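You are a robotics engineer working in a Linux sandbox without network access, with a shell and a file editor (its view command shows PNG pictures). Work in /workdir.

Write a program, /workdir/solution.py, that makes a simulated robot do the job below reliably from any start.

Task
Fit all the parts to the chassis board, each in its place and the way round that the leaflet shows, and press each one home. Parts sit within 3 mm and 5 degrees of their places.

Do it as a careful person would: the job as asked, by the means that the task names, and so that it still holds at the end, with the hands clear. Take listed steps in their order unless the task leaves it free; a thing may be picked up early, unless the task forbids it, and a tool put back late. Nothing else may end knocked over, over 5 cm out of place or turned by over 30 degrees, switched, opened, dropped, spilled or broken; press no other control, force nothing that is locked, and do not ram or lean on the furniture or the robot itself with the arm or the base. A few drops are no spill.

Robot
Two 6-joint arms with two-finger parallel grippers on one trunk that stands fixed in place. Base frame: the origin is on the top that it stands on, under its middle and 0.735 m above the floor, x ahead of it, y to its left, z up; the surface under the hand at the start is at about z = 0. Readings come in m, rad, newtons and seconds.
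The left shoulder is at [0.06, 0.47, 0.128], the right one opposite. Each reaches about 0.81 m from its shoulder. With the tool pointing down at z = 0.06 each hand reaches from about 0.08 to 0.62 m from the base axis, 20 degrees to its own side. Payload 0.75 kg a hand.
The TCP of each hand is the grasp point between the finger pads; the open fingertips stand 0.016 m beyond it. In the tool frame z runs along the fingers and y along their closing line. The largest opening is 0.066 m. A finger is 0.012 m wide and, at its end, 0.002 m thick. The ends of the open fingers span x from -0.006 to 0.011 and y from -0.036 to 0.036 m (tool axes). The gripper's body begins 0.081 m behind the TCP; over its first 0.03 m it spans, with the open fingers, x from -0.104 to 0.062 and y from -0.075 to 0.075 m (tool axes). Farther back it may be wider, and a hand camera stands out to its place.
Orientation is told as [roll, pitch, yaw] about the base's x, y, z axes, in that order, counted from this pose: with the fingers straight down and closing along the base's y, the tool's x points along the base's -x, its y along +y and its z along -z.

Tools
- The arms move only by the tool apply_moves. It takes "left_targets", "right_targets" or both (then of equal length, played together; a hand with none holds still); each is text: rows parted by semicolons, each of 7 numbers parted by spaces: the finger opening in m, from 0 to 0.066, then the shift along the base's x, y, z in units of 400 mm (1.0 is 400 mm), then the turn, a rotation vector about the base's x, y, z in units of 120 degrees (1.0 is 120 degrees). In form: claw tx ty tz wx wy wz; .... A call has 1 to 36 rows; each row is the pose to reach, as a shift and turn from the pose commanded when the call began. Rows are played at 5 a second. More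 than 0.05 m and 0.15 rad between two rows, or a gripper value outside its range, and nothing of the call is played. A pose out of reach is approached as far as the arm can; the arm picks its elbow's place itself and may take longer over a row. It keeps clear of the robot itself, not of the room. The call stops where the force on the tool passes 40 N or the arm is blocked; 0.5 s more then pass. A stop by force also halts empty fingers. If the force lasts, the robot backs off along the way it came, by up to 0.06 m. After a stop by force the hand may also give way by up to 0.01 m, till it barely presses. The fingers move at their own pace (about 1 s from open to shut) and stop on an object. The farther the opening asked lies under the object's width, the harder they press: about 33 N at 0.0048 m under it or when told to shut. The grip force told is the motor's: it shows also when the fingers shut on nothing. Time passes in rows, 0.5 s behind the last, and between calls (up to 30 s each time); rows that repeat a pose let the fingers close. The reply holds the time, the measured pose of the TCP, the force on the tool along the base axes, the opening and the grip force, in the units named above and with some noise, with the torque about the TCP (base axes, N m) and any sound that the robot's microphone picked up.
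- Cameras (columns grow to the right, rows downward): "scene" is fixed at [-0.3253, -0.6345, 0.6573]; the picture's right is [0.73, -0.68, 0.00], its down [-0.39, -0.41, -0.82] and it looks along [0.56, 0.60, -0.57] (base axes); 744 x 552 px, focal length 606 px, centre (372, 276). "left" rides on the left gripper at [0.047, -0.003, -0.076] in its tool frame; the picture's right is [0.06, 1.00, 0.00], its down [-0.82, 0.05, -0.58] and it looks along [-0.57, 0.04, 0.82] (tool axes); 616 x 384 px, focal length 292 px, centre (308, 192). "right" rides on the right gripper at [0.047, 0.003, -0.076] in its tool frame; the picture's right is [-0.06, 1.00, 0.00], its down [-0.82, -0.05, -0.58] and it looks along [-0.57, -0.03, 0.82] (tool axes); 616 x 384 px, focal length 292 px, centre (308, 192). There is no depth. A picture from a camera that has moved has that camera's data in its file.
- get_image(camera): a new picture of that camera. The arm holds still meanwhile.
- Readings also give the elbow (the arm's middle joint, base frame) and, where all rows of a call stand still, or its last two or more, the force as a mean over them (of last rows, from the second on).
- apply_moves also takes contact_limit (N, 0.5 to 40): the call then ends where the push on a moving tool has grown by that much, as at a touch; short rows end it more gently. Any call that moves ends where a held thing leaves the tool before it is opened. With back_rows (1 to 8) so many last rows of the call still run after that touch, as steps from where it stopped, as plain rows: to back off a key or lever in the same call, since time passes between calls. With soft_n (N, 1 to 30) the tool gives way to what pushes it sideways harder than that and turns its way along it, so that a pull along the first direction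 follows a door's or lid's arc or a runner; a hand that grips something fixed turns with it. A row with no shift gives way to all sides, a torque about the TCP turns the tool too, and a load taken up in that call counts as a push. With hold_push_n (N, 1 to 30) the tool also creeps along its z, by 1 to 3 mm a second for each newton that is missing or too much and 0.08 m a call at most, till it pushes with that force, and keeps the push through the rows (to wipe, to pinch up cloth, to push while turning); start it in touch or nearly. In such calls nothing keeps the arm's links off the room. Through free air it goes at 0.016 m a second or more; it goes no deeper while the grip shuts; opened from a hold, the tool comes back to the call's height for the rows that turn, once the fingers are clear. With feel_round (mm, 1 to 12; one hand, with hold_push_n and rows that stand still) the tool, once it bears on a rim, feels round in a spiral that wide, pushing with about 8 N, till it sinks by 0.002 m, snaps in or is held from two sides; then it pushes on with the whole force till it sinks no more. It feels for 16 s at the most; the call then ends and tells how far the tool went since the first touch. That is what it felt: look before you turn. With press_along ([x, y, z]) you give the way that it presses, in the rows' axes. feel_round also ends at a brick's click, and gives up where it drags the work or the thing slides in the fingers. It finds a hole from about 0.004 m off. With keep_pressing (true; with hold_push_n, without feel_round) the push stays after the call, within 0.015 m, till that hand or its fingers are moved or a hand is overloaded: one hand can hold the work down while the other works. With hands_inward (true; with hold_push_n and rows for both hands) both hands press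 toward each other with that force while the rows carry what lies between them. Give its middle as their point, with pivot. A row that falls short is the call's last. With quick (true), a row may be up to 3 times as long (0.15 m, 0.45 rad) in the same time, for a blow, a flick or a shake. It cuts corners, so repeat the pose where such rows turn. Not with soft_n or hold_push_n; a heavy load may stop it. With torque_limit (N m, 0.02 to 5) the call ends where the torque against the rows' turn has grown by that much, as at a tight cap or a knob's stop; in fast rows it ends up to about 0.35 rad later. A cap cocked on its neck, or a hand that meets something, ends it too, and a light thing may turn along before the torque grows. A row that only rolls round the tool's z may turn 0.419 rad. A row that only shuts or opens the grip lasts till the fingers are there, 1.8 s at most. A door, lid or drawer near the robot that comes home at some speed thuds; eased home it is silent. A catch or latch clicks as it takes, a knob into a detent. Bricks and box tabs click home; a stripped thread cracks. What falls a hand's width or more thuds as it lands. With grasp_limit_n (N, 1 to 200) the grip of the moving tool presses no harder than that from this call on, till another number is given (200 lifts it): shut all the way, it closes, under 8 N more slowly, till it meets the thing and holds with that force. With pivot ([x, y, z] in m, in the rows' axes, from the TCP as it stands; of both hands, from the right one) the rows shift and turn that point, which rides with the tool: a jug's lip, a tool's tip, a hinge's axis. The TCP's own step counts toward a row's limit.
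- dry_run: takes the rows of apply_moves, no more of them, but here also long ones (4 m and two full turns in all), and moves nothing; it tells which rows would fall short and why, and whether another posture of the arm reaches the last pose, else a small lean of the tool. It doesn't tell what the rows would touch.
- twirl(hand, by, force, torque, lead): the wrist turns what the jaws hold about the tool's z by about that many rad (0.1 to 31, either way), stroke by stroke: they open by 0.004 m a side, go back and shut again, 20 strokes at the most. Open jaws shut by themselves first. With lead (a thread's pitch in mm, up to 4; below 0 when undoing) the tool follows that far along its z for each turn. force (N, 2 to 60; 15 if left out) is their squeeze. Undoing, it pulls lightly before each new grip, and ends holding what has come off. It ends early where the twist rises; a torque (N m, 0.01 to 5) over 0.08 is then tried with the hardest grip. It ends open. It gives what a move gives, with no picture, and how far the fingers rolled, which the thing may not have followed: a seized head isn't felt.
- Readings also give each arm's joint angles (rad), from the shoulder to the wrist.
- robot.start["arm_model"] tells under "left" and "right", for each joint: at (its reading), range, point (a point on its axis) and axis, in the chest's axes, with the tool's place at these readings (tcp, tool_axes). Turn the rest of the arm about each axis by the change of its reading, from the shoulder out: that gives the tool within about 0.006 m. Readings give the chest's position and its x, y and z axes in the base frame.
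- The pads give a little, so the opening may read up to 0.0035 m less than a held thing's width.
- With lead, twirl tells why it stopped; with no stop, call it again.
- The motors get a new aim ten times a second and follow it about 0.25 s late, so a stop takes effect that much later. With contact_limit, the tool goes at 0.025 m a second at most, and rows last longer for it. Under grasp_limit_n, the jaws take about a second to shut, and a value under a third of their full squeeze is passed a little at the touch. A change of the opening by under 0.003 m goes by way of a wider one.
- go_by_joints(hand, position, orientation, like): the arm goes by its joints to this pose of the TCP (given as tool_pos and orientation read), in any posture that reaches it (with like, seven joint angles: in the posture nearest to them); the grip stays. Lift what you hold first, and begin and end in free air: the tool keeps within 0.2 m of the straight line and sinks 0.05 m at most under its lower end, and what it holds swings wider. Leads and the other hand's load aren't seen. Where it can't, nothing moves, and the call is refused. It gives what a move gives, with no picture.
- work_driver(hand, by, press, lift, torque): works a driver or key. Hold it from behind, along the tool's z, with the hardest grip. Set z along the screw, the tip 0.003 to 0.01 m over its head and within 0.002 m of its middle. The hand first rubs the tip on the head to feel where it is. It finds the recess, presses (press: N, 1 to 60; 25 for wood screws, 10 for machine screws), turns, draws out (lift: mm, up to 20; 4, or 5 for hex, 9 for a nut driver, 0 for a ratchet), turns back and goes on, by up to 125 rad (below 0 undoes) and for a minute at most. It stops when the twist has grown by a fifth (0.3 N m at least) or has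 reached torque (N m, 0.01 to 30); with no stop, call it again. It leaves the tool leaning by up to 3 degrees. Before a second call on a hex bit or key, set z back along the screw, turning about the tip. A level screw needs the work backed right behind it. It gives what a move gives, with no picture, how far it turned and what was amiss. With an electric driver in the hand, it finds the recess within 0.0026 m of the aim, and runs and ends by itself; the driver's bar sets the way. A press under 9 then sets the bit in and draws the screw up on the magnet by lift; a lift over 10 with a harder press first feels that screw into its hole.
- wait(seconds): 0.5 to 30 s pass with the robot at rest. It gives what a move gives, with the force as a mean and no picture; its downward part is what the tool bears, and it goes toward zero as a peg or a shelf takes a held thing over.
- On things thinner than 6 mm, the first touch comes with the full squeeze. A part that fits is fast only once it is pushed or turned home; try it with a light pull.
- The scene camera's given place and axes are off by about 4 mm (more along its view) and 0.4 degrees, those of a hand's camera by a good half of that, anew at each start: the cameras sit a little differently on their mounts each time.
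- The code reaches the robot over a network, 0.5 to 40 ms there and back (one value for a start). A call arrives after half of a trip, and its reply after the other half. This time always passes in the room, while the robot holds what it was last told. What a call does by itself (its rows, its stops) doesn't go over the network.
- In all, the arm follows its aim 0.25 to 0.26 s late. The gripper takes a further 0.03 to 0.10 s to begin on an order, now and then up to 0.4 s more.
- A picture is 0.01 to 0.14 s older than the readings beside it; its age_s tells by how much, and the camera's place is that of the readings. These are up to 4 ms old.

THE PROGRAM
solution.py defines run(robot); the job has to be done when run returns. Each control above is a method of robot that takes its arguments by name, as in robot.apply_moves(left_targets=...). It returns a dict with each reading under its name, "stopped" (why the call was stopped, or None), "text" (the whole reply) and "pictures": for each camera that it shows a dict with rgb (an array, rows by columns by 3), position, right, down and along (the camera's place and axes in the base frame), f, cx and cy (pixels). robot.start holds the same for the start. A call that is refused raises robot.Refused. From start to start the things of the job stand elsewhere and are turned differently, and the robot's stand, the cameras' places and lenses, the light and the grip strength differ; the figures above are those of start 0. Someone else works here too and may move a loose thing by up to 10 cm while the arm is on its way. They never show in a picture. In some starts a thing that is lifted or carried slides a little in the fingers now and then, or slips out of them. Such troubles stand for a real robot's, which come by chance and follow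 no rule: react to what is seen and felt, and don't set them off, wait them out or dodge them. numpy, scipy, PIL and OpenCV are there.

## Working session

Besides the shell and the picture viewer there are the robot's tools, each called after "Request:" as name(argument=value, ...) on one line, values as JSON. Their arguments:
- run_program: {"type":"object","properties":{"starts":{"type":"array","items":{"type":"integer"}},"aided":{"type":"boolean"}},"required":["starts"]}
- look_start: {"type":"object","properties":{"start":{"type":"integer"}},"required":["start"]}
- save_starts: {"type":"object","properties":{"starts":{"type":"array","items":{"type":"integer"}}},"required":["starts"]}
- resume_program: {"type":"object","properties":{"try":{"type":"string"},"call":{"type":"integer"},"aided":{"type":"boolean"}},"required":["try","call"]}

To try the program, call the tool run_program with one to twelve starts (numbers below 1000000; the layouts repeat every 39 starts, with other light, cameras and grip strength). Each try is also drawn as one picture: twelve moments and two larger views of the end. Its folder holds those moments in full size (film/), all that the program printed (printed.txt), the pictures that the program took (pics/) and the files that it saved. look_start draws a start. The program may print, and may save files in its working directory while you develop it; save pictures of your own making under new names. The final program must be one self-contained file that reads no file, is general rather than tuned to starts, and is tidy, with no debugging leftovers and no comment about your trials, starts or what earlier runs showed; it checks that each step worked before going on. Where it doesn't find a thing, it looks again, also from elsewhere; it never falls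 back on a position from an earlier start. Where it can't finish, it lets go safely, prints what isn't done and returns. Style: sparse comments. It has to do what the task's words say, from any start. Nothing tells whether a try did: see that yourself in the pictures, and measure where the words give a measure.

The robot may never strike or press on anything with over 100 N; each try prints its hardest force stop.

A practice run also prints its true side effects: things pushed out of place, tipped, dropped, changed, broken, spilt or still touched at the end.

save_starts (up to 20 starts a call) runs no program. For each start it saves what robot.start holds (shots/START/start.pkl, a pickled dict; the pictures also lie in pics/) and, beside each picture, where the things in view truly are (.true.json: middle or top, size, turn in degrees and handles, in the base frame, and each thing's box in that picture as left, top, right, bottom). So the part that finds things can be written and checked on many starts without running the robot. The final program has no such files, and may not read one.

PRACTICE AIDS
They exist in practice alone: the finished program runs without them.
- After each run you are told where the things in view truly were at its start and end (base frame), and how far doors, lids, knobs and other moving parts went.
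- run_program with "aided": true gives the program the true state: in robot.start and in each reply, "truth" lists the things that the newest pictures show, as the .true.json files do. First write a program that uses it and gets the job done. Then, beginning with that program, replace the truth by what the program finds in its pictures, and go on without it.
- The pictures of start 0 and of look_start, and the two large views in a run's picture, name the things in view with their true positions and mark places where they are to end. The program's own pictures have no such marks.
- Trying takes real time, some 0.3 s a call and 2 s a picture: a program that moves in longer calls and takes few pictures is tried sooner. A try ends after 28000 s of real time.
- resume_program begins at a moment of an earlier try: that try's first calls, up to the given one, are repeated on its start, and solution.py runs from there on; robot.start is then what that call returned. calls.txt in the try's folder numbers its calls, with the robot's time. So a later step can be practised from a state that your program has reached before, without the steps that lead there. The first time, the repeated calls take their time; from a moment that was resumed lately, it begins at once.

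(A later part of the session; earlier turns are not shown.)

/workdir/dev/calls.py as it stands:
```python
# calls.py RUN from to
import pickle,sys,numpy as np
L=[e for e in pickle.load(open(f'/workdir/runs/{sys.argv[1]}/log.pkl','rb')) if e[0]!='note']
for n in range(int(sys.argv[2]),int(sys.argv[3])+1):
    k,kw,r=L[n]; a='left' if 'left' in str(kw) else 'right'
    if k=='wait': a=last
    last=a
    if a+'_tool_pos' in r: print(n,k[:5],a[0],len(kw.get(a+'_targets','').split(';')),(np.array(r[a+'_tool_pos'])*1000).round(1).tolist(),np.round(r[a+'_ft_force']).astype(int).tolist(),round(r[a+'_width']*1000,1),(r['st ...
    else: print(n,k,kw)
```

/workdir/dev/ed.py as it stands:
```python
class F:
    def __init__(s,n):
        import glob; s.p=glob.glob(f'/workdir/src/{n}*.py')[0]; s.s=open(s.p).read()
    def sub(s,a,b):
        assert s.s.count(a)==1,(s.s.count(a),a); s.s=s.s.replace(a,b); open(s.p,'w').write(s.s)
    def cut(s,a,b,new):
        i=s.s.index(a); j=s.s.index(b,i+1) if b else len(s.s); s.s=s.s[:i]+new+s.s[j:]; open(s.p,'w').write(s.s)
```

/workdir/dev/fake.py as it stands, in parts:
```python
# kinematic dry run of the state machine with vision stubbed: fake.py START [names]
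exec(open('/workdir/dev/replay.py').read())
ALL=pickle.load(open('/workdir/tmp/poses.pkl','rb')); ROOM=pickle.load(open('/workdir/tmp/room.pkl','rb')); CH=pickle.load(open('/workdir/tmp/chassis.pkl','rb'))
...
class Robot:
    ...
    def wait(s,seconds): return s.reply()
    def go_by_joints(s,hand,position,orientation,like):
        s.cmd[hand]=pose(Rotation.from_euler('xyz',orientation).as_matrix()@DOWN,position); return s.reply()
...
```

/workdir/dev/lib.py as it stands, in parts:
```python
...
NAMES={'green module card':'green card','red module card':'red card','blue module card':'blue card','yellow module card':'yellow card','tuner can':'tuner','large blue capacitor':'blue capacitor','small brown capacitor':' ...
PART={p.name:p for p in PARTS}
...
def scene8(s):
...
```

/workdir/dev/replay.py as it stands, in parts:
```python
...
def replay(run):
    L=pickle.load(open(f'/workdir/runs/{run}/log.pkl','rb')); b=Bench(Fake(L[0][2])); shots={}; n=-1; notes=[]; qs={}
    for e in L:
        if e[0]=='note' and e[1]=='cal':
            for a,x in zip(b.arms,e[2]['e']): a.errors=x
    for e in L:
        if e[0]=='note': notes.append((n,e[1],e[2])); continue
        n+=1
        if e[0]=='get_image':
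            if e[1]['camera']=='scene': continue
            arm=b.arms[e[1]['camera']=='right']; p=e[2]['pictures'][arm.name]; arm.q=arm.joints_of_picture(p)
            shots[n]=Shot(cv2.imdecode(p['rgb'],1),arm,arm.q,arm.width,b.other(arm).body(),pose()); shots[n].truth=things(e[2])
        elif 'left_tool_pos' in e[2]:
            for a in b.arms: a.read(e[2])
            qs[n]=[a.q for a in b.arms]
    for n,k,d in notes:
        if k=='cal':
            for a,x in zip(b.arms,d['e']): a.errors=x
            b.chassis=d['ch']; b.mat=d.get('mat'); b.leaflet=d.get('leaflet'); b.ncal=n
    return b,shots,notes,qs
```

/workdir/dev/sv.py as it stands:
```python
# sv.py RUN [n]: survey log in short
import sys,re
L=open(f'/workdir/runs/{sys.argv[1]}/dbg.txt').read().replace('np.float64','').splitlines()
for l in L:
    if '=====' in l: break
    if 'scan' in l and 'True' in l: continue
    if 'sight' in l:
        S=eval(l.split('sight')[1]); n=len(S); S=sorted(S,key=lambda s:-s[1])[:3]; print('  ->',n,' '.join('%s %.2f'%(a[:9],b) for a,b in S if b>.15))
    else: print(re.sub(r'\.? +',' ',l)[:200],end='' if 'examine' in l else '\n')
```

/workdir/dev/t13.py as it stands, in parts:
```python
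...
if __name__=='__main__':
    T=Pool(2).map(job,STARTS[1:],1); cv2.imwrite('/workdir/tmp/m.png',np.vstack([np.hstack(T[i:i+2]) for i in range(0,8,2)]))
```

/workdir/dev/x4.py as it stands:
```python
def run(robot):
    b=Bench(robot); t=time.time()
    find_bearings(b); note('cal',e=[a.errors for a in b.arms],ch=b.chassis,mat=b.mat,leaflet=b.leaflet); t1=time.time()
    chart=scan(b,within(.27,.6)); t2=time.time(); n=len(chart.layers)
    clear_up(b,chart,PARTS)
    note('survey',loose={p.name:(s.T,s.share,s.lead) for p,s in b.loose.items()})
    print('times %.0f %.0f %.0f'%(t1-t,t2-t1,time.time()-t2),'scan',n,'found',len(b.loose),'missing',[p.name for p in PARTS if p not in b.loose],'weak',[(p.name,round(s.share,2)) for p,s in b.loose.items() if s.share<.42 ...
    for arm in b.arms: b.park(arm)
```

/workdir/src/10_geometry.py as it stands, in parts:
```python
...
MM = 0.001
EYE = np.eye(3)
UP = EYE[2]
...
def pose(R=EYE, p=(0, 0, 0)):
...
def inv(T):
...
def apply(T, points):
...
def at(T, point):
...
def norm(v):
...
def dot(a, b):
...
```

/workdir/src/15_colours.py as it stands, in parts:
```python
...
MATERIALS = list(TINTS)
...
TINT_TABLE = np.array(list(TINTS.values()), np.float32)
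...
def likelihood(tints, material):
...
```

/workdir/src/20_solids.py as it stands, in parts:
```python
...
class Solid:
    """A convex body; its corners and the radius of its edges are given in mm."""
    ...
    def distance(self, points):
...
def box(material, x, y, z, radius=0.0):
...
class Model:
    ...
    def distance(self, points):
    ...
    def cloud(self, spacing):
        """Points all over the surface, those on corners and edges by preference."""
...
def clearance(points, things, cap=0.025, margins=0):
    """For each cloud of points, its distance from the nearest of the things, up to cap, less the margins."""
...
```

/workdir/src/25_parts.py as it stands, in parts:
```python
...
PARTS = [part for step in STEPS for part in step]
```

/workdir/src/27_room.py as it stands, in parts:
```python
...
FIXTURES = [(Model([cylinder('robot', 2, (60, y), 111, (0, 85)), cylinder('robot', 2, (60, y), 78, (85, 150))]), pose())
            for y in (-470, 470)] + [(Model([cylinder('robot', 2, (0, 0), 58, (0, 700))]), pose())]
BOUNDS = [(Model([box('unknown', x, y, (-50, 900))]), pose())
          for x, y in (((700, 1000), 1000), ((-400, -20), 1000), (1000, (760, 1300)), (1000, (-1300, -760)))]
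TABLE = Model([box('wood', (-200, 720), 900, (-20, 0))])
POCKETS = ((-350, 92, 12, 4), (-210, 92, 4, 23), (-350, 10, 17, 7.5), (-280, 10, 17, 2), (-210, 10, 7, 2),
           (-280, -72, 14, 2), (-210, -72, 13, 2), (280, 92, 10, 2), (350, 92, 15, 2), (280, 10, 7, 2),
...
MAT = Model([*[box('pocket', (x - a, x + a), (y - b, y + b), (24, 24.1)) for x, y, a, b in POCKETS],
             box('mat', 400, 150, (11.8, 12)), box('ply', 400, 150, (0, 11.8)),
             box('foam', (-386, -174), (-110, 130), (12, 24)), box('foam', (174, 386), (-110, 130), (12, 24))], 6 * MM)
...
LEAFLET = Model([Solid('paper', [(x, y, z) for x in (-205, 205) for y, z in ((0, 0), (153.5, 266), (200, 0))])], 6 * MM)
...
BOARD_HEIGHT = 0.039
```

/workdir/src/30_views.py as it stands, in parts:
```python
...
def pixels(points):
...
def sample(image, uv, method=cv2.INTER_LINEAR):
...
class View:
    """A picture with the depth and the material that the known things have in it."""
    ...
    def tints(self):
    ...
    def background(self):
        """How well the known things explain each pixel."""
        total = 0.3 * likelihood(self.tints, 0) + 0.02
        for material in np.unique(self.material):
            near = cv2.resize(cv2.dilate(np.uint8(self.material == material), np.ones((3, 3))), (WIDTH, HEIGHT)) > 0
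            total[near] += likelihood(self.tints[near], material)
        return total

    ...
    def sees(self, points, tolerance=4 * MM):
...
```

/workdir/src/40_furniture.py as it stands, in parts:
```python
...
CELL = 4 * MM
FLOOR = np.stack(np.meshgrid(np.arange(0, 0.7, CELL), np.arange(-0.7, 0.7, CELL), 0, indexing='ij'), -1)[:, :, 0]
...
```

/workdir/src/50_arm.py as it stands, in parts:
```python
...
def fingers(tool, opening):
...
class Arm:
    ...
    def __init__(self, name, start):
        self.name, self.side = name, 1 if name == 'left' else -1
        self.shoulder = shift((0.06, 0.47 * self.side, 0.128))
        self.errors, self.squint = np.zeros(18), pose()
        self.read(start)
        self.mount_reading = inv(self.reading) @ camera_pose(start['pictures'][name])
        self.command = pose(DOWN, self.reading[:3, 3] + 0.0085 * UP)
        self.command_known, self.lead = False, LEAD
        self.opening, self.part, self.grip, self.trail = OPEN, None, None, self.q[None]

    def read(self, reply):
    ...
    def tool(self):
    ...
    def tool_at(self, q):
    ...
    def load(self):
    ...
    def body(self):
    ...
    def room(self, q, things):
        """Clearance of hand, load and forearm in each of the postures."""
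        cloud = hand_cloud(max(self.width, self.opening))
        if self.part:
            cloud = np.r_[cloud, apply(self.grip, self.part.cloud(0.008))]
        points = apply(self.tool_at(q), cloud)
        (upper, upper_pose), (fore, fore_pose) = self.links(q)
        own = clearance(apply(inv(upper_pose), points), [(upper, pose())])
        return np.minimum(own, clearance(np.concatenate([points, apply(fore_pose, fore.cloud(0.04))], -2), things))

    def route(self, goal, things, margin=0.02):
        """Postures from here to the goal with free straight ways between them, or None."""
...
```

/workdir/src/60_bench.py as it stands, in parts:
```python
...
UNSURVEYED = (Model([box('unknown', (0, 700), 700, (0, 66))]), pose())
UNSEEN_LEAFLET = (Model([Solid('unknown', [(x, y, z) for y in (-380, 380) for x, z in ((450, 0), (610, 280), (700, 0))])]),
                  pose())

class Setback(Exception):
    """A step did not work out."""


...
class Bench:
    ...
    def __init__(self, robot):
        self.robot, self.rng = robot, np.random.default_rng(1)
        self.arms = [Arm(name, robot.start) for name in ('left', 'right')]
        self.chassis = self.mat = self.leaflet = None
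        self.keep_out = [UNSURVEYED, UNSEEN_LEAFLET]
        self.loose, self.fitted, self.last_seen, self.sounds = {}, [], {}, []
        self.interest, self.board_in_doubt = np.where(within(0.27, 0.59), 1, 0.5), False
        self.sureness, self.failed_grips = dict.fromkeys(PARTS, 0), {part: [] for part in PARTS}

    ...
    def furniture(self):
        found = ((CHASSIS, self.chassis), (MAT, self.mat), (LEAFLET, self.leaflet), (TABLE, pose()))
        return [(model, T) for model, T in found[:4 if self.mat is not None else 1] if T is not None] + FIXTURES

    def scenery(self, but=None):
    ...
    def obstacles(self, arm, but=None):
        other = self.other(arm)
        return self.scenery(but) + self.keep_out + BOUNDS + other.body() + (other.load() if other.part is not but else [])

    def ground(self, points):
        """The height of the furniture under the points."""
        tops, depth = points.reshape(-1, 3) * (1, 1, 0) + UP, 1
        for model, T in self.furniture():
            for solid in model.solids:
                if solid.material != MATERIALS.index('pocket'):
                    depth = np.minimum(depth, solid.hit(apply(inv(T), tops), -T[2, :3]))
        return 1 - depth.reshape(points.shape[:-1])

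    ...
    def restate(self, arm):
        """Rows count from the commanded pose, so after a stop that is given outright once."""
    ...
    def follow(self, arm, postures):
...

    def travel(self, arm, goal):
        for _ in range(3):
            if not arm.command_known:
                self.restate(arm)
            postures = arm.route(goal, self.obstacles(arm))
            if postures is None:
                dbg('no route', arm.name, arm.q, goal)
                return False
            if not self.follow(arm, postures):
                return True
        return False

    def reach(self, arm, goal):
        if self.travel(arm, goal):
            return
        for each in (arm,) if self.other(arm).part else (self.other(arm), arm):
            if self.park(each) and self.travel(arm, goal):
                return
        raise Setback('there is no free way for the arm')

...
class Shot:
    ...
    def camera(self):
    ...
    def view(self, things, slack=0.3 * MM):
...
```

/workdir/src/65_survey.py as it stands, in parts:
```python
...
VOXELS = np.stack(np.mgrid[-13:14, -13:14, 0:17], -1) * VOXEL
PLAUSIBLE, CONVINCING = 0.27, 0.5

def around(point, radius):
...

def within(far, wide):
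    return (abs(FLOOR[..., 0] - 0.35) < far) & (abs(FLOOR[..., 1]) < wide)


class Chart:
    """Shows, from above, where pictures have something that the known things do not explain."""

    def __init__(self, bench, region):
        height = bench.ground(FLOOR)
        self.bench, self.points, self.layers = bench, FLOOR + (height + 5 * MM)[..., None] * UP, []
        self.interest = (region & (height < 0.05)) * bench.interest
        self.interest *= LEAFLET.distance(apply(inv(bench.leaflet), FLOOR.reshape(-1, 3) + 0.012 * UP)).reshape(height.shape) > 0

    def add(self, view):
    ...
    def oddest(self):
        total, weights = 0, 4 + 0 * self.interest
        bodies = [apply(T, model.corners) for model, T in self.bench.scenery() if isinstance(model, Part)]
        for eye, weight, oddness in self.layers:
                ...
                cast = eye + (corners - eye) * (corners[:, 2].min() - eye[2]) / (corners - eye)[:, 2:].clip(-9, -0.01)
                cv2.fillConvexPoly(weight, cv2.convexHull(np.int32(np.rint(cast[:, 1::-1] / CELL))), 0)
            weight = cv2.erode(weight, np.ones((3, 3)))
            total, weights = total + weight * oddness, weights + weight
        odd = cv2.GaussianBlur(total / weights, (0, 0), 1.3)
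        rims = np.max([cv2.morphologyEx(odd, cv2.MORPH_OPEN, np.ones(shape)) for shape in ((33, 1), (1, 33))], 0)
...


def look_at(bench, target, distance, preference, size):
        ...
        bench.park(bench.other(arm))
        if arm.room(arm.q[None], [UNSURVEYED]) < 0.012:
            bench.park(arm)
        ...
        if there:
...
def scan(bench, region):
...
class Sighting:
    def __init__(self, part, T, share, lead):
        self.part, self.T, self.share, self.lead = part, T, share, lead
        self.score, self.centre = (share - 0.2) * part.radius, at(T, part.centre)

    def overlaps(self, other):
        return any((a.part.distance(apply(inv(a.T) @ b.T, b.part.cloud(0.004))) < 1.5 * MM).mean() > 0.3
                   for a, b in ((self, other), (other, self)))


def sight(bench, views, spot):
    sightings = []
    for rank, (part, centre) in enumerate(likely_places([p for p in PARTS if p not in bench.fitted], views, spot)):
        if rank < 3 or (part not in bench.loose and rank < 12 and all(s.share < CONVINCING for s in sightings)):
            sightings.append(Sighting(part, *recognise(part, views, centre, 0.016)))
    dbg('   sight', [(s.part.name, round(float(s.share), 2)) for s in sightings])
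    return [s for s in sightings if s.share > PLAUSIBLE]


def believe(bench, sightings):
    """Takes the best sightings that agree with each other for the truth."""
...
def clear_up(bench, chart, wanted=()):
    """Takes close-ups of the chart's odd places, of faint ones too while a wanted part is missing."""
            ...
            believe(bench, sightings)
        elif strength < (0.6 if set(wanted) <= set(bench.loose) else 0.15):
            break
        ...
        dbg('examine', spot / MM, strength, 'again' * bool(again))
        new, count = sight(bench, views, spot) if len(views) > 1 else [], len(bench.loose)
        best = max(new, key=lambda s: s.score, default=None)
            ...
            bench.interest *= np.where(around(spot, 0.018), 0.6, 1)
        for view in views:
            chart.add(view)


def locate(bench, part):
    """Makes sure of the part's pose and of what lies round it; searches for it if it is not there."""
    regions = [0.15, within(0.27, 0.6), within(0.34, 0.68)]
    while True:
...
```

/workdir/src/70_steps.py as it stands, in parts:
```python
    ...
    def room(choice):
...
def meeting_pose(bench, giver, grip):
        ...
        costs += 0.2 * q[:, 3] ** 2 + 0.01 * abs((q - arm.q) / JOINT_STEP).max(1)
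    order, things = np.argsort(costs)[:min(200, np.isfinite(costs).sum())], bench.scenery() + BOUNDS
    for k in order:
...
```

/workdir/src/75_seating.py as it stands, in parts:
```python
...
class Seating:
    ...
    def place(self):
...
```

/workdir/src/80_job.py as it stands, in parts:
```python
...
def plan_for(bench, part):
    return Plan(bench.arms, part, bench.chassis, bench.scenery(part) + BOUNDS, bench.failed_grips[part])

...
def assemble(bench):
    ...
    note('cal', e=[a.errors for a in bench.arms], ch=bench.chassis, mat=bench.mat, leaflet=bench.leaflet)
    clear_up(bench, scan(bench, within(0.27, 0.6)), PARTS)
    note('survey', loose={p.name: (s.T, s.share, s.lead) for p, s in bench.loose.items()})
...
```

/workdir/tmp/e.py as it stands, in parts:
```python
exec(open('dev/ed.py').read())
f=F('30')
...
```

```bash
cd /workdir && grep scan runs/014_start14/dbg.txt | tail -14 | tr '\n' ' '; python3 dev/calls.py 014_start14 100 120; python3 - <<'E'
exec(open('/workdir/dev/replay.py').read())
b,shots,notes,qs=replay('014_start14')
print(b.leaflet[:3,3],b.mat[:3,3],np.degrees(np.arctan2(b.leaflet[1,0],b.leaflet[0,0])))
a=b.arms[0]; a.width=.066
for n in (100,102,105,108,111,114,117):
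    a.q,b.arms[1].q=qs[n]; print(n,a.q,a.tool[:3,3],a.tool[:3,2],[(k,a.room(a.q[None],t).round(3)) for k,t in (('leaf',[(LEAFLET,b.leaflet)]),('fix',FIXTURES),('oth',b.arms[1].body()),('own',[(TABLE,pose())]))])
E
```

```text
[83] scan [ 0.29 -0.    0.04] 0.26561967 True [85] scan [ 0.24 -0.36  0.03] 0.18881339 True [87] scan [ 0.31 -0.59  0.01] 0.15689462 True [90] scan [0.33 0.38 0.01] 1.0000001 True [92] scan [0.5  0.49 0.01] 0.99080205 True [94] scan [0.43 0.22 0.03] 0.85586673 True [97] scan [0.29 0.55 0.01] 0.7902 True [99] scan [0.14 0.33 0.01] 0.7071203 True [101] scan [0.56 0.27 0.01] 0.6685688 True [121] scan [0.16 0.57 0.01] 0.44450542 True [124] scan [0.58 0.56 0.01] 0.431071 True [126] scan [0.6  0.18 0.01] 0.19412847 True [128] scan [0.48 0.04 0.01] 0.13732754 True [130] scan [0.1  0.11 0.01] 0.13601527 True 100 apply l 18 [538.9, 295.0, 128.4] [-5, 2, 0] 66.0  
101 get_image {'camera': 'left'}
102 apply l 18 [329.8, 527.5, 122.1] [-2, -1, 0] 66.0 stopped in row 14 (l 
103 wait l 1 [333.4, 527.5, 122.3] [-3, -1, -1] 66.0  
104 go_by l 1 [333.5, 527.5, 122.4] [0, 1, 0] 66.0  
105 apply l 10 [278.2, 539.1, 126.9] [-4, -1, -1] 66.0 stopped in row 7 (le 
106 wait l 1 [279.4, 539.2, 126.9] [-3, -1, -1] 66.0  
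107 go_by l 1 [279.5, 539.2, 126.9] [-1, 1, -1] 66.0  
108 apply l 9 [246.1, 544.2, 128.2] [-3, -1, 0] 66.0 stopped in row 7 (le 
109 wait l 1 [247.0, 544.4, 128.1] [-2, -1, 0] 66.0  
110 go_by l 1 [247.1, 544.4, 128.1] [0, 0, -1] 66.0  
111 apply l 9 [225.3, 551.4, 134.4] [-3, 0, 0] 66.0 stopped in row 6 (le 
112 wait l 1 [225.5, 551.5, 134.5] [-2, 0, -1] 66.0  
113 go_by l 1 [225.5, 551.5, 134.5] [0, 0, -1] 66.0  
114 apply l 8 [219.4, 550.4, 138.2] [0, 1, 0] 66.0 stopped in row 5 (le 
115 wait l 1 [219.4, 550.4, 138.1] [-2, 0, 0] 66.0  
116 go_by l 1 [219.3, 550.3, 138.2] [0, 0, 0] 66.0  
117 apply l 8 [214.9, 549.9, 139.4] [-1, 0, 0] 66.0 stopped in row 5 (le 
118 wait l 1 [214.8, 549.9, 139.4] [-1, 0, 0] 66.0  
119 go_by l 1 [214.8, 549.9, 139.4] [0, -1, -1] 66.0  
120 apply l 10 [212.6, 549.0, 115.5] [1, 1, 1] 66.0  
[ 0.492 -0.073  0.   ] [ 0.32  -0.071  0.   ] -90.1004098339882
100 [-0.24   0.355 -0.095 -0.333  1.035 -1.902] [0.542 0.294 0.132] [ 0.212 -0.372 -0.904] [('leaf', array([0.025])), ('fix', array([0.025])), ('oth', array([0.025])), ('own', array([0.025]))]
102 [ 0.278 -0.021  0.417 -0.094  1.454 -0.685] [0.334 0.525 0.123] [-0.224 -0.2   -0.954] [('leaf', array([0.025])), ('fix', array([0.025])), ('oth', array([0.025])), ('own', array([0.025]))]
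105 [ 0.353 -0.106  0.518 -0.053  1.537 -0.397] [0.283 0.537 0.128] [-0.312 -0.212 -0.926] [('leaf', array([0.025])), ('fix', array([0.025])), ('oth', array([0.025])), ('own', array([0.025]))]
108 [ 0.412 -0.154  0.583 -0.033  1.584 -0.248] [0.251 0.542 0.129] [-0.361 -0.235 -0.902] [('leaf', array([0.025])), ('fix', array([0.025])), ('oth', array([0.025])), ('own', array([0.025]))]
111 [ 0.49  -0.197  0.613 -0.03   1.623  0.113] [0.23  0.549 0.135] [-0.364 -0.27  -0.891] [('leaf', array([0.025])), ('fix', array([0.025])), ('oth', array([0.025])), ('own', array([0.025]))]
114 [ 0.503 -0.213  0.618 -0.032  1.644  0.224] [0.224 0.548 0.139] [-0.369 -0.282 -0.886] [('leaf', array([0.025])), ('fix', array([0.025])), ('oth', array([0.025])), ('own', array([0.025]))]
117 [ 0.516 -0.22   0.625 -0.035  1.656  0.312] [0.22  0.548 0.14 ] [-0.372 -0.294 -0.88 ] [('leaf', array([0.025])), ('fix', array([0.025])), ('oth', array([0.025])), ('own', array([0.025]))]
```

```bash
cd /workdir && ls runs/014_start14 runs/014_start14/film; sed -n 100,104p runs/014_start14/calls.txt | cut -c1-200; python3 - <<'E'
exec(open('/workdir/dev/replay.py').read())
L=[e for e in pickle.load(open('runs/014_start14/log.pkl','rb')) if e[0]!='note']
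print(L[0][2]['pictures']['scene']['position'])
for n in (102,111): print(L[n][2]['text'][:900]); 
print(L[102][1]['left_targets'].replace('; ','\n')[-700:])
ims=[cv2.imdecode(L[0][2]['pictures']['scene']['rgb'],1)]+[cv2.imdecode(L[n][2]['pictures']['left']['rgb'],1) for n in (97,121,124)]
ims=[cv2.resize(i,(616,384)) for i in ims]; cv2.imwrite('tmp/m.png',np.vstack([np.hstack(ims[:2]),np.hstack(ims[2:])])[...,::-1])
E
```

```text
runs/014_start14:
calls.txt
dbg.txt
film
film.png
log.pkl
pics
printed.txt
solution.py

runs/014_start14/film:
00_0s.png
01_27s.png
02_65s.png
03_94s.png
04_128s.png
05_163s.png
06_223s.png
07_284s.png
08_366s.png
09_457s.png
10_600s.png
11_743s.png
100 211.6 s apply_moves
101 211.6 s get_image
102 215.1 s apply_moves
103 216.6 s wait
104 217.4 s go_by_joints
[-0.199 -0.827  1.089]
t: 215.1
left_tool_pos: [0.3298, 0.5275, 0.1221]
left_orientation: [0.112, 0.272, 1.002]
left_ft_force: [-2.5, -0.9, 0.2]
left_moment: [-0.01, 0.06, -0.07]
left_width: 0.066
left_gripper_force: 0.0
left_joint angles: [-0.278, -0.019, 0.0, 1.988, 0.094, 1.454, 0.684]
left_elbow: [0.1111, 0.4849, 0.429]
right_tool_pos: [0.2923, -0.3572, 0.2036]
right_orientation: [-0.012, -0.016, 1.161]
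right_ft_force: [1.4, 0.4, 1.4]
right_moment: [-0.01, 0.03, 0.02]
right_width: 0.066
right_gripper_force: 0.1
right_joint angles: [0.45, -0.342, 0.0, 2.004, 0.002, 1.461, -0.712]
right_elbow: [0.0198, -0.489, 0.4311]
left joints allow a turn about the tool's z of: [3.665, -2.269]
chest position: [0.0, 0.0002, 0.1281]
chest axes: [[1.0, 0.0004, 0.0], [-0.0004, 1.0, 0.0], [0.0, 0.0, 1.0]]
stops so far: 1
stopped in row 14 (left hand): the arm was blocked (hand on something outside); the commanded pose is now 
t: 227.2
left_tool_pos: [0.2253, 0.5514, 0.1344]
left_orientation: [-0.087, 0.461, 0.362]
left_ft_force: [-2.6, 0.1, -0.5]
left_moment: [-0.04, 0.03, -0.02]
left_width: 0.066
left_gripper_force: 0.1
left_joint angles: [-0.489, -0.197, 0.0, 2.183, 0.03, 1.625, -0.113]
left_elbow: [0.0599, 0.4699, 0.4342]
right_tool_pos: [0.2919, -0.3578, 0.2037]
right_orientation: [-0.012, -0.012, 1.163]
right_ft_force: [-0.3, -0.5, 0.2]
right_moment: [-0.02, 0.03, 0.0]
right_width: 0.066
right_gripper_force: 0.1
right_joint angles: [0.45, -0.342, 0.0, 2.004, -0.002, 1.464, -0.712]
right_elbow: [0.0198, -0.489, 0.4311]
left joints allow a turn about the tool's z of: [2.793, -3.142]
chest position: [0.0001, 0.0002, 0.1281]
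chest axes: [[1.0, 0.0001, 0.0], [-0.0001, 1.0, 0.0], [0.0, 0.0, 1.0]]
stops so far: 4, the hardest at 62 N
stopped in row 6 (left hand): the force on the tool passed its limit at 62 N (
-0.039131 0.109297 0.081731 -0.199887
0.066000 -0.384975 0.591783 -0.041240 0.108498 0.097264 -0.229981
0.066000 -0.454271 0.635741 -0.042453 0.103321 0.112184 -0.260011
0.066000 -0.525744 0.671937 -0.042778 0.093838 0.125947 -0.289798
0.066000 -0.598572 0.700275 -0.042228 0.080190 0.138020 -0.319155
0.066000 -0.671928 0.720745 -0.040824 0.062585 0.147889 -0.347889
0.066000 -0.744992 0.733426 -0.038595 0.041297 0.155065 -0.375807
0.066000 -0.816965 0.738481 -0.035573 0.016664 0.159097 -0.402712
0.066000 -0.863958 0.737733 -0.033137 -0.001423 0.159833 -0.419992
0.066000 -0.887073 0.736157 -0.031798 -0.010918 0.159573 -0.428413
0.066000 -0.887073 0.736157 -0.031798 -0.010918 0.159573 -0.428413
```

View /workdir/tmp/m.png

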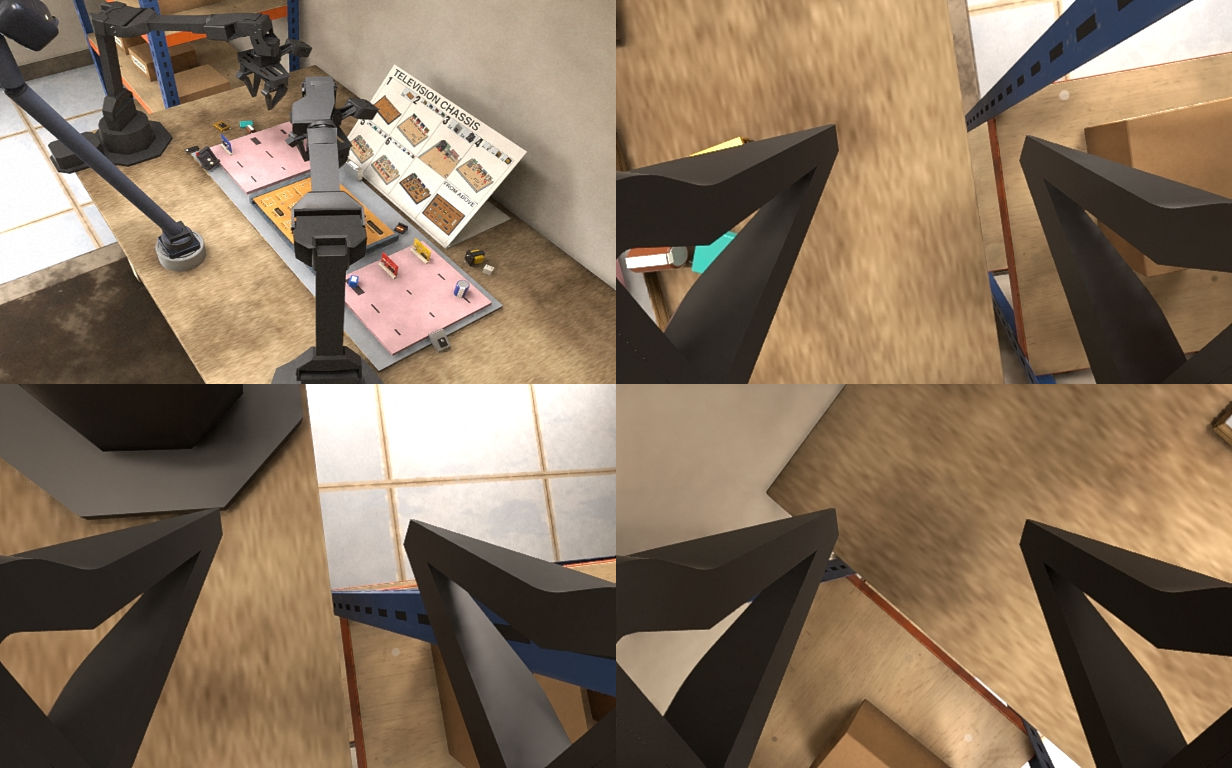

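```bash
cd /workdir && cat > dev/t15.py <<'E'
exec(open('/workdir/dev/replay.py').read())
import json
G=np.stack(np.meshgrid(np.arange(-.85,.85,.003),np.arange(.5,-.5,-.003),0),-1)[:,:,0]
def mos(M,V):
    P=apply(M,G); tot=0; W=1e-6
    for v in V:
        l=apply(inv(v.camera),P); w=(v.sees(l,.03)/dot(l,l)**3)[...,None]; tot=tot+w*sample(v.rgb,pixels(l)); W=W+w
    im=np.uint8(tot/W)[...,::-1].copy()
    for x in(-.65,.65): im[::4,int((x+.85)/.003)]=(0,255,0)
    im[int((.5-.38)/.003),::4]=(0,255,0)
    cv2.putText(im,str(M[:2,3]),(200,320),0,.5,(0,255,255)); return im
T=[]
for s in (14,16,24):
    b,shots,notes,qs=replay(f'014_start{s}'); T.append(mos(b.mat,[shots[n].view(b.furniture()) for n in sorted(shots)[20:50]]))
for s in (35,5,15):
    F,mk,room=scene8(s); T.append(mos(room[1][1],[mk(f,FIXTURES) for f in F if f['tag']=='survey']))
cv2.imwrite('tmp/m.png',np.vstack([np.hstack(T[i:i+2]) for i in(0,2,4)]))
R=[]
for s in range(39):
    t={}
    for f in glob.glob(f'shots/{s}/pics/*.true.json'):
        j=json.load(open(f)); t.update({x['name']:x for x in (j['things'] if isinstance(j,dict) else j)})
    m=next((v for k,v in t.items() if 'green' in k),None)
    if m:
        m=np.array(m['centre'])-(.092,.28,0); c=np.array([v['centre'] for k,v in t.items() if NAMES.get(k,k) in PART]); R.append([*m[:2],*(c-m).min(0)[:2],*(c-m).max(0)[:2],abs(c[:,1]).max(),c[:,0].min()])
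print(np.percentile(R,[0,10,50,90,100],axis=0))
E
python3 dev/t15.py
```

```text
[[ 0.32  -0.12  -0.209 -0.47   0.137  0.35   0.428  0.111]
 [ 0.32  -0.07  -0.197 -0.452  0.177  0.414  0.445  0.148]
 [ 0.37   0.03  -0.173 -0.441  0.191  0.442  0.475  0.187]
 [ 0.37   0.08  -0.139 -0.417  0.211  0.47   0.522  0.223]
 [ 0.37   0.08  -0.13  -0.371  0.238  0.5    0.569  0.24 ]]
```

View /workdir/tmp/m.png

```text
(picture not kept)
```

```bash
cd /workdir
python3 - <<'E'
exec(open('dev/ed.py').read())
f=F('27')
f.cut("BOUNDS = ","POCKETS = ","""BACK = (Model([box('unknown', (-400, -20), 1000, (-50, 900))]), pose())
TABLE = Model([box('wood', 650, (-420, 380), (-20, 0))])
BEYOND_TABLE = [Model([box('unknown', x, y, (-50, 900))])
                for x, y in (((-1000, -665), (-150, 700)), ((665, 1000), (-150, 700)), (1000, (375, 700)))]
""")
f=F('60')
f.cut("UNSEEN_LEAFLET = ","\n\nclass Setback","""UNSEEN = [(Model([solid]), pose()) for solid in (
    Solid('unknown', [(x, y, z) for y in (-380, 380) for x, z in ((450, 0), (610, 280), (700, 0))]),
    box('unknown', (690, 900), 900, (0, 900)), *[box('unknown', (180, 900), y, (0, 900)) for y in ((550, 900), (-900, -550))])]
""")
f.sub("[UNSURVEYED, UNSEEN_LEAFLET]","[UNSURVEYED]")
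f.sub("(TABLE, pose()))\n        return [(model, T) for model, T in found[:4 if self.mat is not None else 1] if T is not None] + FIXTURES\n","""(TABLE, self.mat))
        return [(model, T) for model, T in found if T is not None] + FIXTURES

    def bounds(self):
        return [BACK] + (UNSEEN if self.mat is None else [(model, self.mat) for model in BEYOND_TABLE])
""")
f.sub("self.keep_out + BOUNDS +","self.keep_out + self.bounds() +")
f.sub("np.where(within(0.27, 0.59), 1, 0.5), False","np.ones(FLOOR.shape[:2]), False")
f.cut("    def travel(","    def reach(",'''    def travel(self, arm, goal):
        """Takes the arm to the posture; if something unknown stops it, it goes back and keeps off that place."""
        for _ in range(2):
            if not arm.command_known:
                self.restate(arm)
            postures = arm.route(goal, self.obstacles(arm))
            if postures is None:
                dbg('no route', arm.name, arm.q, goal)
                return False
            if not self.follow(arm, postures):
                return True
            arm.snags.append(arm.q)
            legs = norm(postures[:-1] - arm.q) + norm(postures[1:] - arm.q) - norm(np.diff(postures, axis=0))
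            self.follow(arm, [arm.q, postures[legs.argmin()]])
        return False

''')
f=F('50')
f.sub("self.errors, self.squint = np.zeros(18), pose()","self.errors, self.squint, self.snags = np.zeros(18), pose(), []")
f.sub("""        return np.minimum(own, clearance(np.concatenate([points, apply(fore_pose, fore.cloud(0.04))], -2), things))
""","""        snags = [0.1 * norm((q - snag) * (1, 1, 1, 0.5, 0.5, 0.2)) for snag in self.snags]
        return np.min([own, *snags, clearance(np.concatenate([points, apply(fore_pose, fore.cloud(0.04))], -2), things)], 0)
""")
F('70').sub("bench.scenery() + BOUNDS","bench.scenery() + bench.bounds()")
f=F('80'); f.sub("bench.scenery(part) + BOUNDS","bench.scenery(part) + bench.bounds()"); f.sub("scan(bench, within(0.27, 0.6))","scan(bench, near_mat(bench, 0.12))")
f=F('65')
f.cut("def within(","class Chart",'''def near_mat(bench, margin):
    return MAT.distance(apply(inv(bench.mat), FLOOR.reshape(-1, 3))).reshape(FLOOR.shape[:2]) < margin


''')
f.sub("(region & (height < 0.05)) * bench.interest","(region & (abs(height) < 0.05)) * bench.interest")
f.sub("cast[:, 1::-1] / CELL","(cast - FLOOR[0, 0])[:, 1::-1] / CELL")
f.sub("[0.15, within(0.27, 0.6), within(0.34, 0.68)]","[0.15, near_mat(bench, 0.12), near_mat(bench, 0.3)]")
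f.sub("self.score, self.centre = (share - 0.2) * part.radius, at(T, part.centre)","size = part.high - part.low\n        self.score, self.centre = (share - 0.2) * np.sqrt(size @ np.roll(size, 1)), at(T, part.centre)")
f.sub("        if rank < 3 or (part not in bench.loose and rank < 12 and all(s.share < CONVINCING for s in sightings)):","        if rank < (3 if part in bench.loose else 6 if any(s.share > CONVINCING for s in sightings) else 12):")
f.sub("    return [s for s in sightings if s.share > PLAUSIBLE]","    return [s for s in sightings\n            if s.share > PLAUSIBLE and clearance(apply(s.T, s.part.cloud(0.004)), bench.furniture()) > -0.008]")
F('60').sub("tops, depth = points.reshape(-1, 3) * (1, 1, 0) + UP, 1","tops, depth = points.reshape(-1, 3) * (1, 1, 0) + UP, 2")
E
sed -i 's/within(.27,.6)/near_mat(b,.12)/' dev/x4.py; grep -n "BOUNDS\|within(" src/*.py dev/t9.py dev/fake.py; sed -i 's/(TABLE,pose())/(TABLE,M)/' dev/lib.py
cat > dev/t16.py <<'E'
# offline survey: replays with nearest recorded close-ups
exec(open('/workdir/dev/replay.py').read())
b,shots,notes,qs=replay(sys.argv[1]); first=min(n for n,k,d in notes if k=='examine'); keys=sorted(shots)
chart=Chart(b,near_mat(b,.12))
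for n in [n for n in keys if b.ncal<n<=first][:-3]: chart.add(shots[n].view(b.scenery()))
groups=[(d['spot'],[shots[k] for k in keys if k<=n][-3:]) for n,k,d in notes if k=='examine']
def close_ups(b,t,size):
    s,g=min(groups,key=lambda g:norm((g[0]-t)[:2])); return g if norm((s-t)[:2])<.05 else sorted([shots[k] for k in keys if View(shots[k].rgb,shots[k].camera,fingers(shots[k].arm.tool_at(shots[k].q),.066)).sees(apply(inv(shots[k].camera),t+.012*np.r_[EYE,-EYE])).all()],key=lambda s:norm(s.camera[:3,3]-t))[:3]
def dbg(*a):
    if a[0]=='examine': print(a[1].round(),round(a[2],2),a[3],end='')
    else: print(len(a[1]),' '.join('%s %.2f'%(n[:9],v) for n,v in sorted(a[1],key=lambda s:-s[1])[:2]))
clear_up(b,chart,PARTS); print([p.name for p in PARTS if p not in b.loose],chart.oddest())
E
(python3 dev/t16.py 014_start14 > tmp/a.txt 2>&1 &  python3 dev/t16.py 014_start16 > tmp/b.txt 2>&1; wait); cat tmp/a.txt tmp/b.txt
```

```text
dev/t9.py:13:        t=time.time(); th=b.scenery(part)+BOUNDS; plan=Plan(b.arms,part,b.chassis,th); c,arm,k,sp=plan.pick(b.loose[part],th); tt.append(time.time()-t); g=plan.grips
[300. 412.   5.] 0.92 6 delay lin 0.88 gold heat 0.76
[412. 208.  29.] 0.88 6 green car 0.67 short chi 0.38
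[500. 232.   5.] 0.92 6 fuse carr 0.80 long chip 0.40
[ 308. -488.    5.] 0.88 5 silver he 0.66 short chi 0.43
[ 412. -404.   29.] 0.87 5 blue capa 0.61 thermisto 0.37
[ 524. -344.    5.] 0.88 5 yellow tr 0.66 short chi 0.34
[180. 344.   5.] 0.87 4 short chi 0.85 long chip 0.42
[ 436. -192.   17.] 0.85 5 mains cho 0.63 short chi 0.34
[ 420. -288.   29.] 0.85 4 yellow ca 0.63 gold heat 0.24
[ 252. -276.   29.] 0.84 4 relay 0.71 blue capa 0.17
[352. 344.   5.] 0.83 5 brown cap 0.79 short chi 0.34
[ 336. -288.   29.] 0.76 4 red card 0.61 fuse carr 0.26
[192. 252.  17.] 0.7 4 flyback t 0.54 long chip 0.39
[260. 288.  29.] 0.72 6 blue card 0.48 long chip 0.29
[ 196. -304.   17.] 0.7 4 short chi 0.46 silver he 0.28
[182. 344.  -4.] 0.64 again3 short chi 0.81 long chip 0.49
[ 276. -124.   50.] 0.64 4 tuner 0.40 green car 0.32
[ 516. -380.    5.] 0.6 3 thermisto 0.70 brown cap 0.12
[] (np.float64(0.5861310588928289), array([0.476, 0.04 , 0.005]))
[ 188. -356.    5.] 0.91 6 blue capa 0.75 relay 0.71
[240. 288.  17.] 0.9 6 gold heat 0.76 yellow ca 0.27
[476. -88.  17.] 0.89 6 mains cho 0.71 short chi 0.24
[ 472. -404.    5.] 0.89 5 yellow tr 0.63 short chi 0.31
[236. 372.  17.] 0.87 6 brown cap 0.73 short chi 0.20
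[ 204. -220.    5.] 0.85 5 fuse carr 0.64 short chi 0.61
[452. 448.   5.] 0.83 4 short chi 0.79 silver he 0.47
[472. 316.  29.] 0.83 6 green car 0.65 short chi 0.32
[340. 480.   5.] 0.8 4 fuse carr 0.66 flyback t 0.10
[236. -80.  17.] 0.78 7 short chi 0.47 thermisto 0.47
[ 468. -180.   29.] 0.78 4 yellow ca 0.57 gold heat 0.19
[ 384. -184.   29.] 0.84 4 red card 0.66 fuse carr 0.16
[ 552. -236.    5.] 0.78 3 thermisto 0.75 brown cap 0.23
[392. 416.  29.] 0.73 3 delay lin 0.66 green car 0.18
[588. 288.   5.] 0.73 3 flyback t 0.72 long chip 0.40
[304. 392.  29.] 0.7 3 blue card 0.67 short chi 0.34
[280. -60.  50.] 0.65 4 tuner 0.30 green car 0.26
[320. -32.  50.] 0.61 3 blue card 0.30 green car 0.29
[301. 381.  33.] 0.56 again3 blue card 0.67 relay 0.29
[] (np.float64(0.5638741994523916), array([ 0.32 , -0.012,  0.05 ]))
```

```bash
cd /workdir && python3 - <<'E'
exec(open('dev/ed.py').read())
f=F('30')
f.sub("""            total[near] += likelihood(self.tints[near], material)
""","""            usual = likelihood(self.tints[near], material)
            if MATERIALS[material] in ('wood', 'mat', 'foam', 'pcb') and near.sum() > 12000:
                cast = np.median(self.tints[near][::7], 0) - TINT_TABLE[material, :3]
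                usual = np.maximum(usual, likelihood(self.tints[near] - cast, material))
            total[near] += usual
""")
E
cat > dev/t17.py <<'E'
exec(open('/workdir/dev/replay.py').read())
T=[]
for run in sys.argv[1:]:
    b,shots,notes,qs=replay(run); first=min(n for n,k,d in notes if k=='examine'); keys=sorted(shots); chart=Chart(b,near_mat(b,.12)); best=(0,)
    for n in [n for n in keys if b.ncal<n<=first][:-3]:
        v=shots[n].view(b.scenery()); chart.add(v); k=(v.material==MATERIALS.index('pcb')).sum()
        if k>best[0]: best=k,v
    m=sum(w*o for _,w,o in chart.layers)/(4+sum(w for _,w,o in chart.layers))
    im=cv2.resize(np.uint8(np.dstack([m*255,m*255,np.maximum(m,(chart.interest==0)*.4)*255]))[::-1,::-1],(616,308),interpolation=0)
    v=best[1]; T.append(np.hstack([im,cv2.resize(np.uint8(v.rgb[...,::-1]),(494,308)),cv2.resize(np.uint8(np.dstack([v.oddness*255]*3)),(494,308))]))
cv2.imwrite('tmp/m.png',np.vstack(T))
E
python3 dev/t17.py 014_start14 014_start16 014_start24
```

```text
(no output)
```

View /workdir/tmp/m.png

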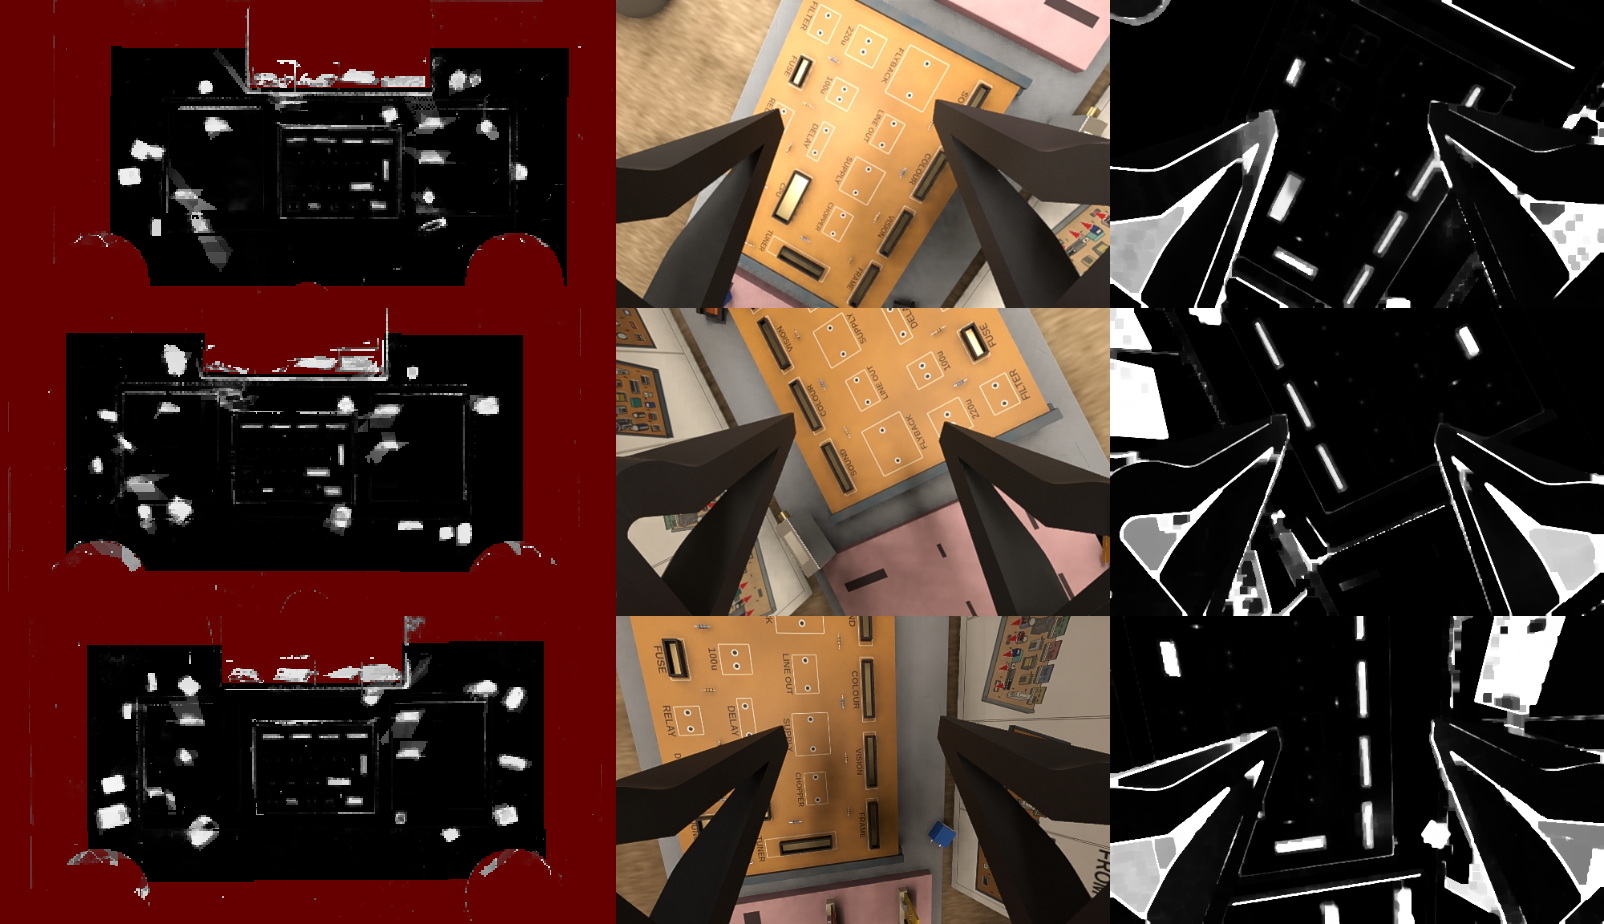

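```bash
cd /workdir && python3 - <<'E'
exec(open('dev/ed.py').read())
f=F('65')
f.sub("PLAUSIBLE, CONVINCING = 0.27, 0.5","PLAUSIBLE, CONVINCING = 0.27, 0.48")
f.sub("(abs(height) < 0.05))","(abs(height) < BOARD_HEIGHT + 0.005))")
f.sub("cv2.GaussianBlur(total / weights, (0, 0), 1.3)","cv2.GaussianBlur(total / weights * (self.interest > 0), (0, 0), 1.3)")
f.sub("(3 if part in bench.loose else","(3 if is_found(bench, part) else")
f.sub("""    return [s for s in sightings
            if s.share > PLAUSIBLE and clearance(apply(s.T, s.part.cloud(0.004)), bench.furniture()) > -0.008]""","""    return [s for s in sightings if s.share > PLAUSIBLE and clearance(s.body, bench.furniture()) > -0.004]""")
f.sub("""    def overlaps(self, other):
        return any((a.part.distance(apply(inv(a.T) @ b.T, b.part.cloud(0.004))) < 1.5 * MM).mean() > 0.3
""","""    def overlaps(self, other):
        return any((a.part.distance(apply(inv(a.T), b.body)) < 1.5 * MM).mean() > 0.3
""")
f.sub("at(T, part.centre)\n\n    def overlaps","at(T, part.centre)\n        self.body = apply(T, part.cloud(0.004)[part.cloud(0.004)[:, 2] >= 0])\n\n    def overlaps")
f.sub("def sight(","def is_found(bench, part):\n    return part in bench.loose and bench.loose[part].share >= CONVINCING\n\n\ndef sight(")
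f.sub("set(wanted) <= set(bench.loose)","all(is_found(bench, part) for part in wanted)")
f.cut("        new, count = sight","        for view in views:\n            chart.add(view)\n\n\ndef locate","""        new = sight(bench, views, spot) if len(views) > 1 else []
        best = max(new, key=lambda s: s.score, default=None)
        if best and best.share > CONVINCING and is_found(bench, best.part) and not again:
            doubted.append(bench.loose[best.part])
        sightings += new
        believe(bench, sightings)
        if not any(s in new and s.share > 0.4 for s in bench.loose.values()):
            misses += 1
            bench.interest *= np.where(around(spot, 0.018), 0.6, 1)
""")
E
(python3 dev/t16.py 014_start14 > tmp/a.txt 2>&1 &  python3 dev/t16.py 014_start16 > tmp/b.txt 2>&1; wait); tail -n +14 tmp/a.txt; tail -n +10 tmp/b.txt
```

```text
[196. 252.  17.] 0.69 4 flyback t 0.49 long chip 0.31
[ 196. -304.   17.] 0.69 4 long chip 0.50 short chi 0.42
[ 516. -380.    5.] 0.6 3 thermisto 0.70 brown cap 0.12
[468.  56.  17.] 0.5 4 short chi 0.41 silver he 0.36
[484.  68.   5.] 0.39 4 short chi 0.31 brown cap 0.25
[184. 232.  17.] 0.36 3 short chi 0.48 fuse carr 0.30
[182. 343.  -4.] 0.33 again3 short chi 0.79 long chip 0.48
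[492. 136.   5.] 0.33 4 silver he 0.21 short chi 0.19
[424. 196.  29.] 0.27 4 short chi 0.23 long chip 0.11
[ 220. -256.   29.] 0.26 3 relay 0.27 blue card 0.03
[ 492. -280.    5.] 0.25 3 tuner 0.16 thermisto 0.13
[] (np.float64(0.23404862492509948), array([0.416, 0.052, 0.017]))
[340. 480.   5.] 0.8 4 fuse carr 0.66 flyback t 0.16
[236. -80.  17.] 0.78 7 thermisto 0.46 short chi 0.45
[ 468. -180.   29.] 0.78 4 yellow ca 0.57 gold heat 0.18
[ 384. -184.   29.] 0.84 4 red card 0.66 fuse carr 0.15
[ 552. -236.    5.] 0.77 3 thermisto 0.76 brown cap 0.22
[392. 416.  29.] 0.73 3 delay lin 0.66 green car 0.18
[304. 392.  29.] 0.7 3 blue card 0.57 short chi 0.32
[512. 180.  17.] 0.43 5 tuner 0.59 thermisto 0.36
[460. -48.  17.] 0.38 4 short chi 0.46 long chip 0.42
[252. 312.  17.] 0.37 3 gold heat 0.60 fuse carr 0.34
[247. 292.  12.] 0.35 again3 gold heat 0.75 yellow ca 0.40
[ 492. -416.    5.] 0.35 4 yellow tr 0.28 mains cho 0.09
[460. -28.  17.] 0.32 4 short chi 0.61 mains cho 0.58
[208. -76.   5.] 0.79 3 silver he 0.46 short chi 0.44
[] (np.float64(0.5434419965190995), array([ 0.224, -0.064,  0.017]))
```

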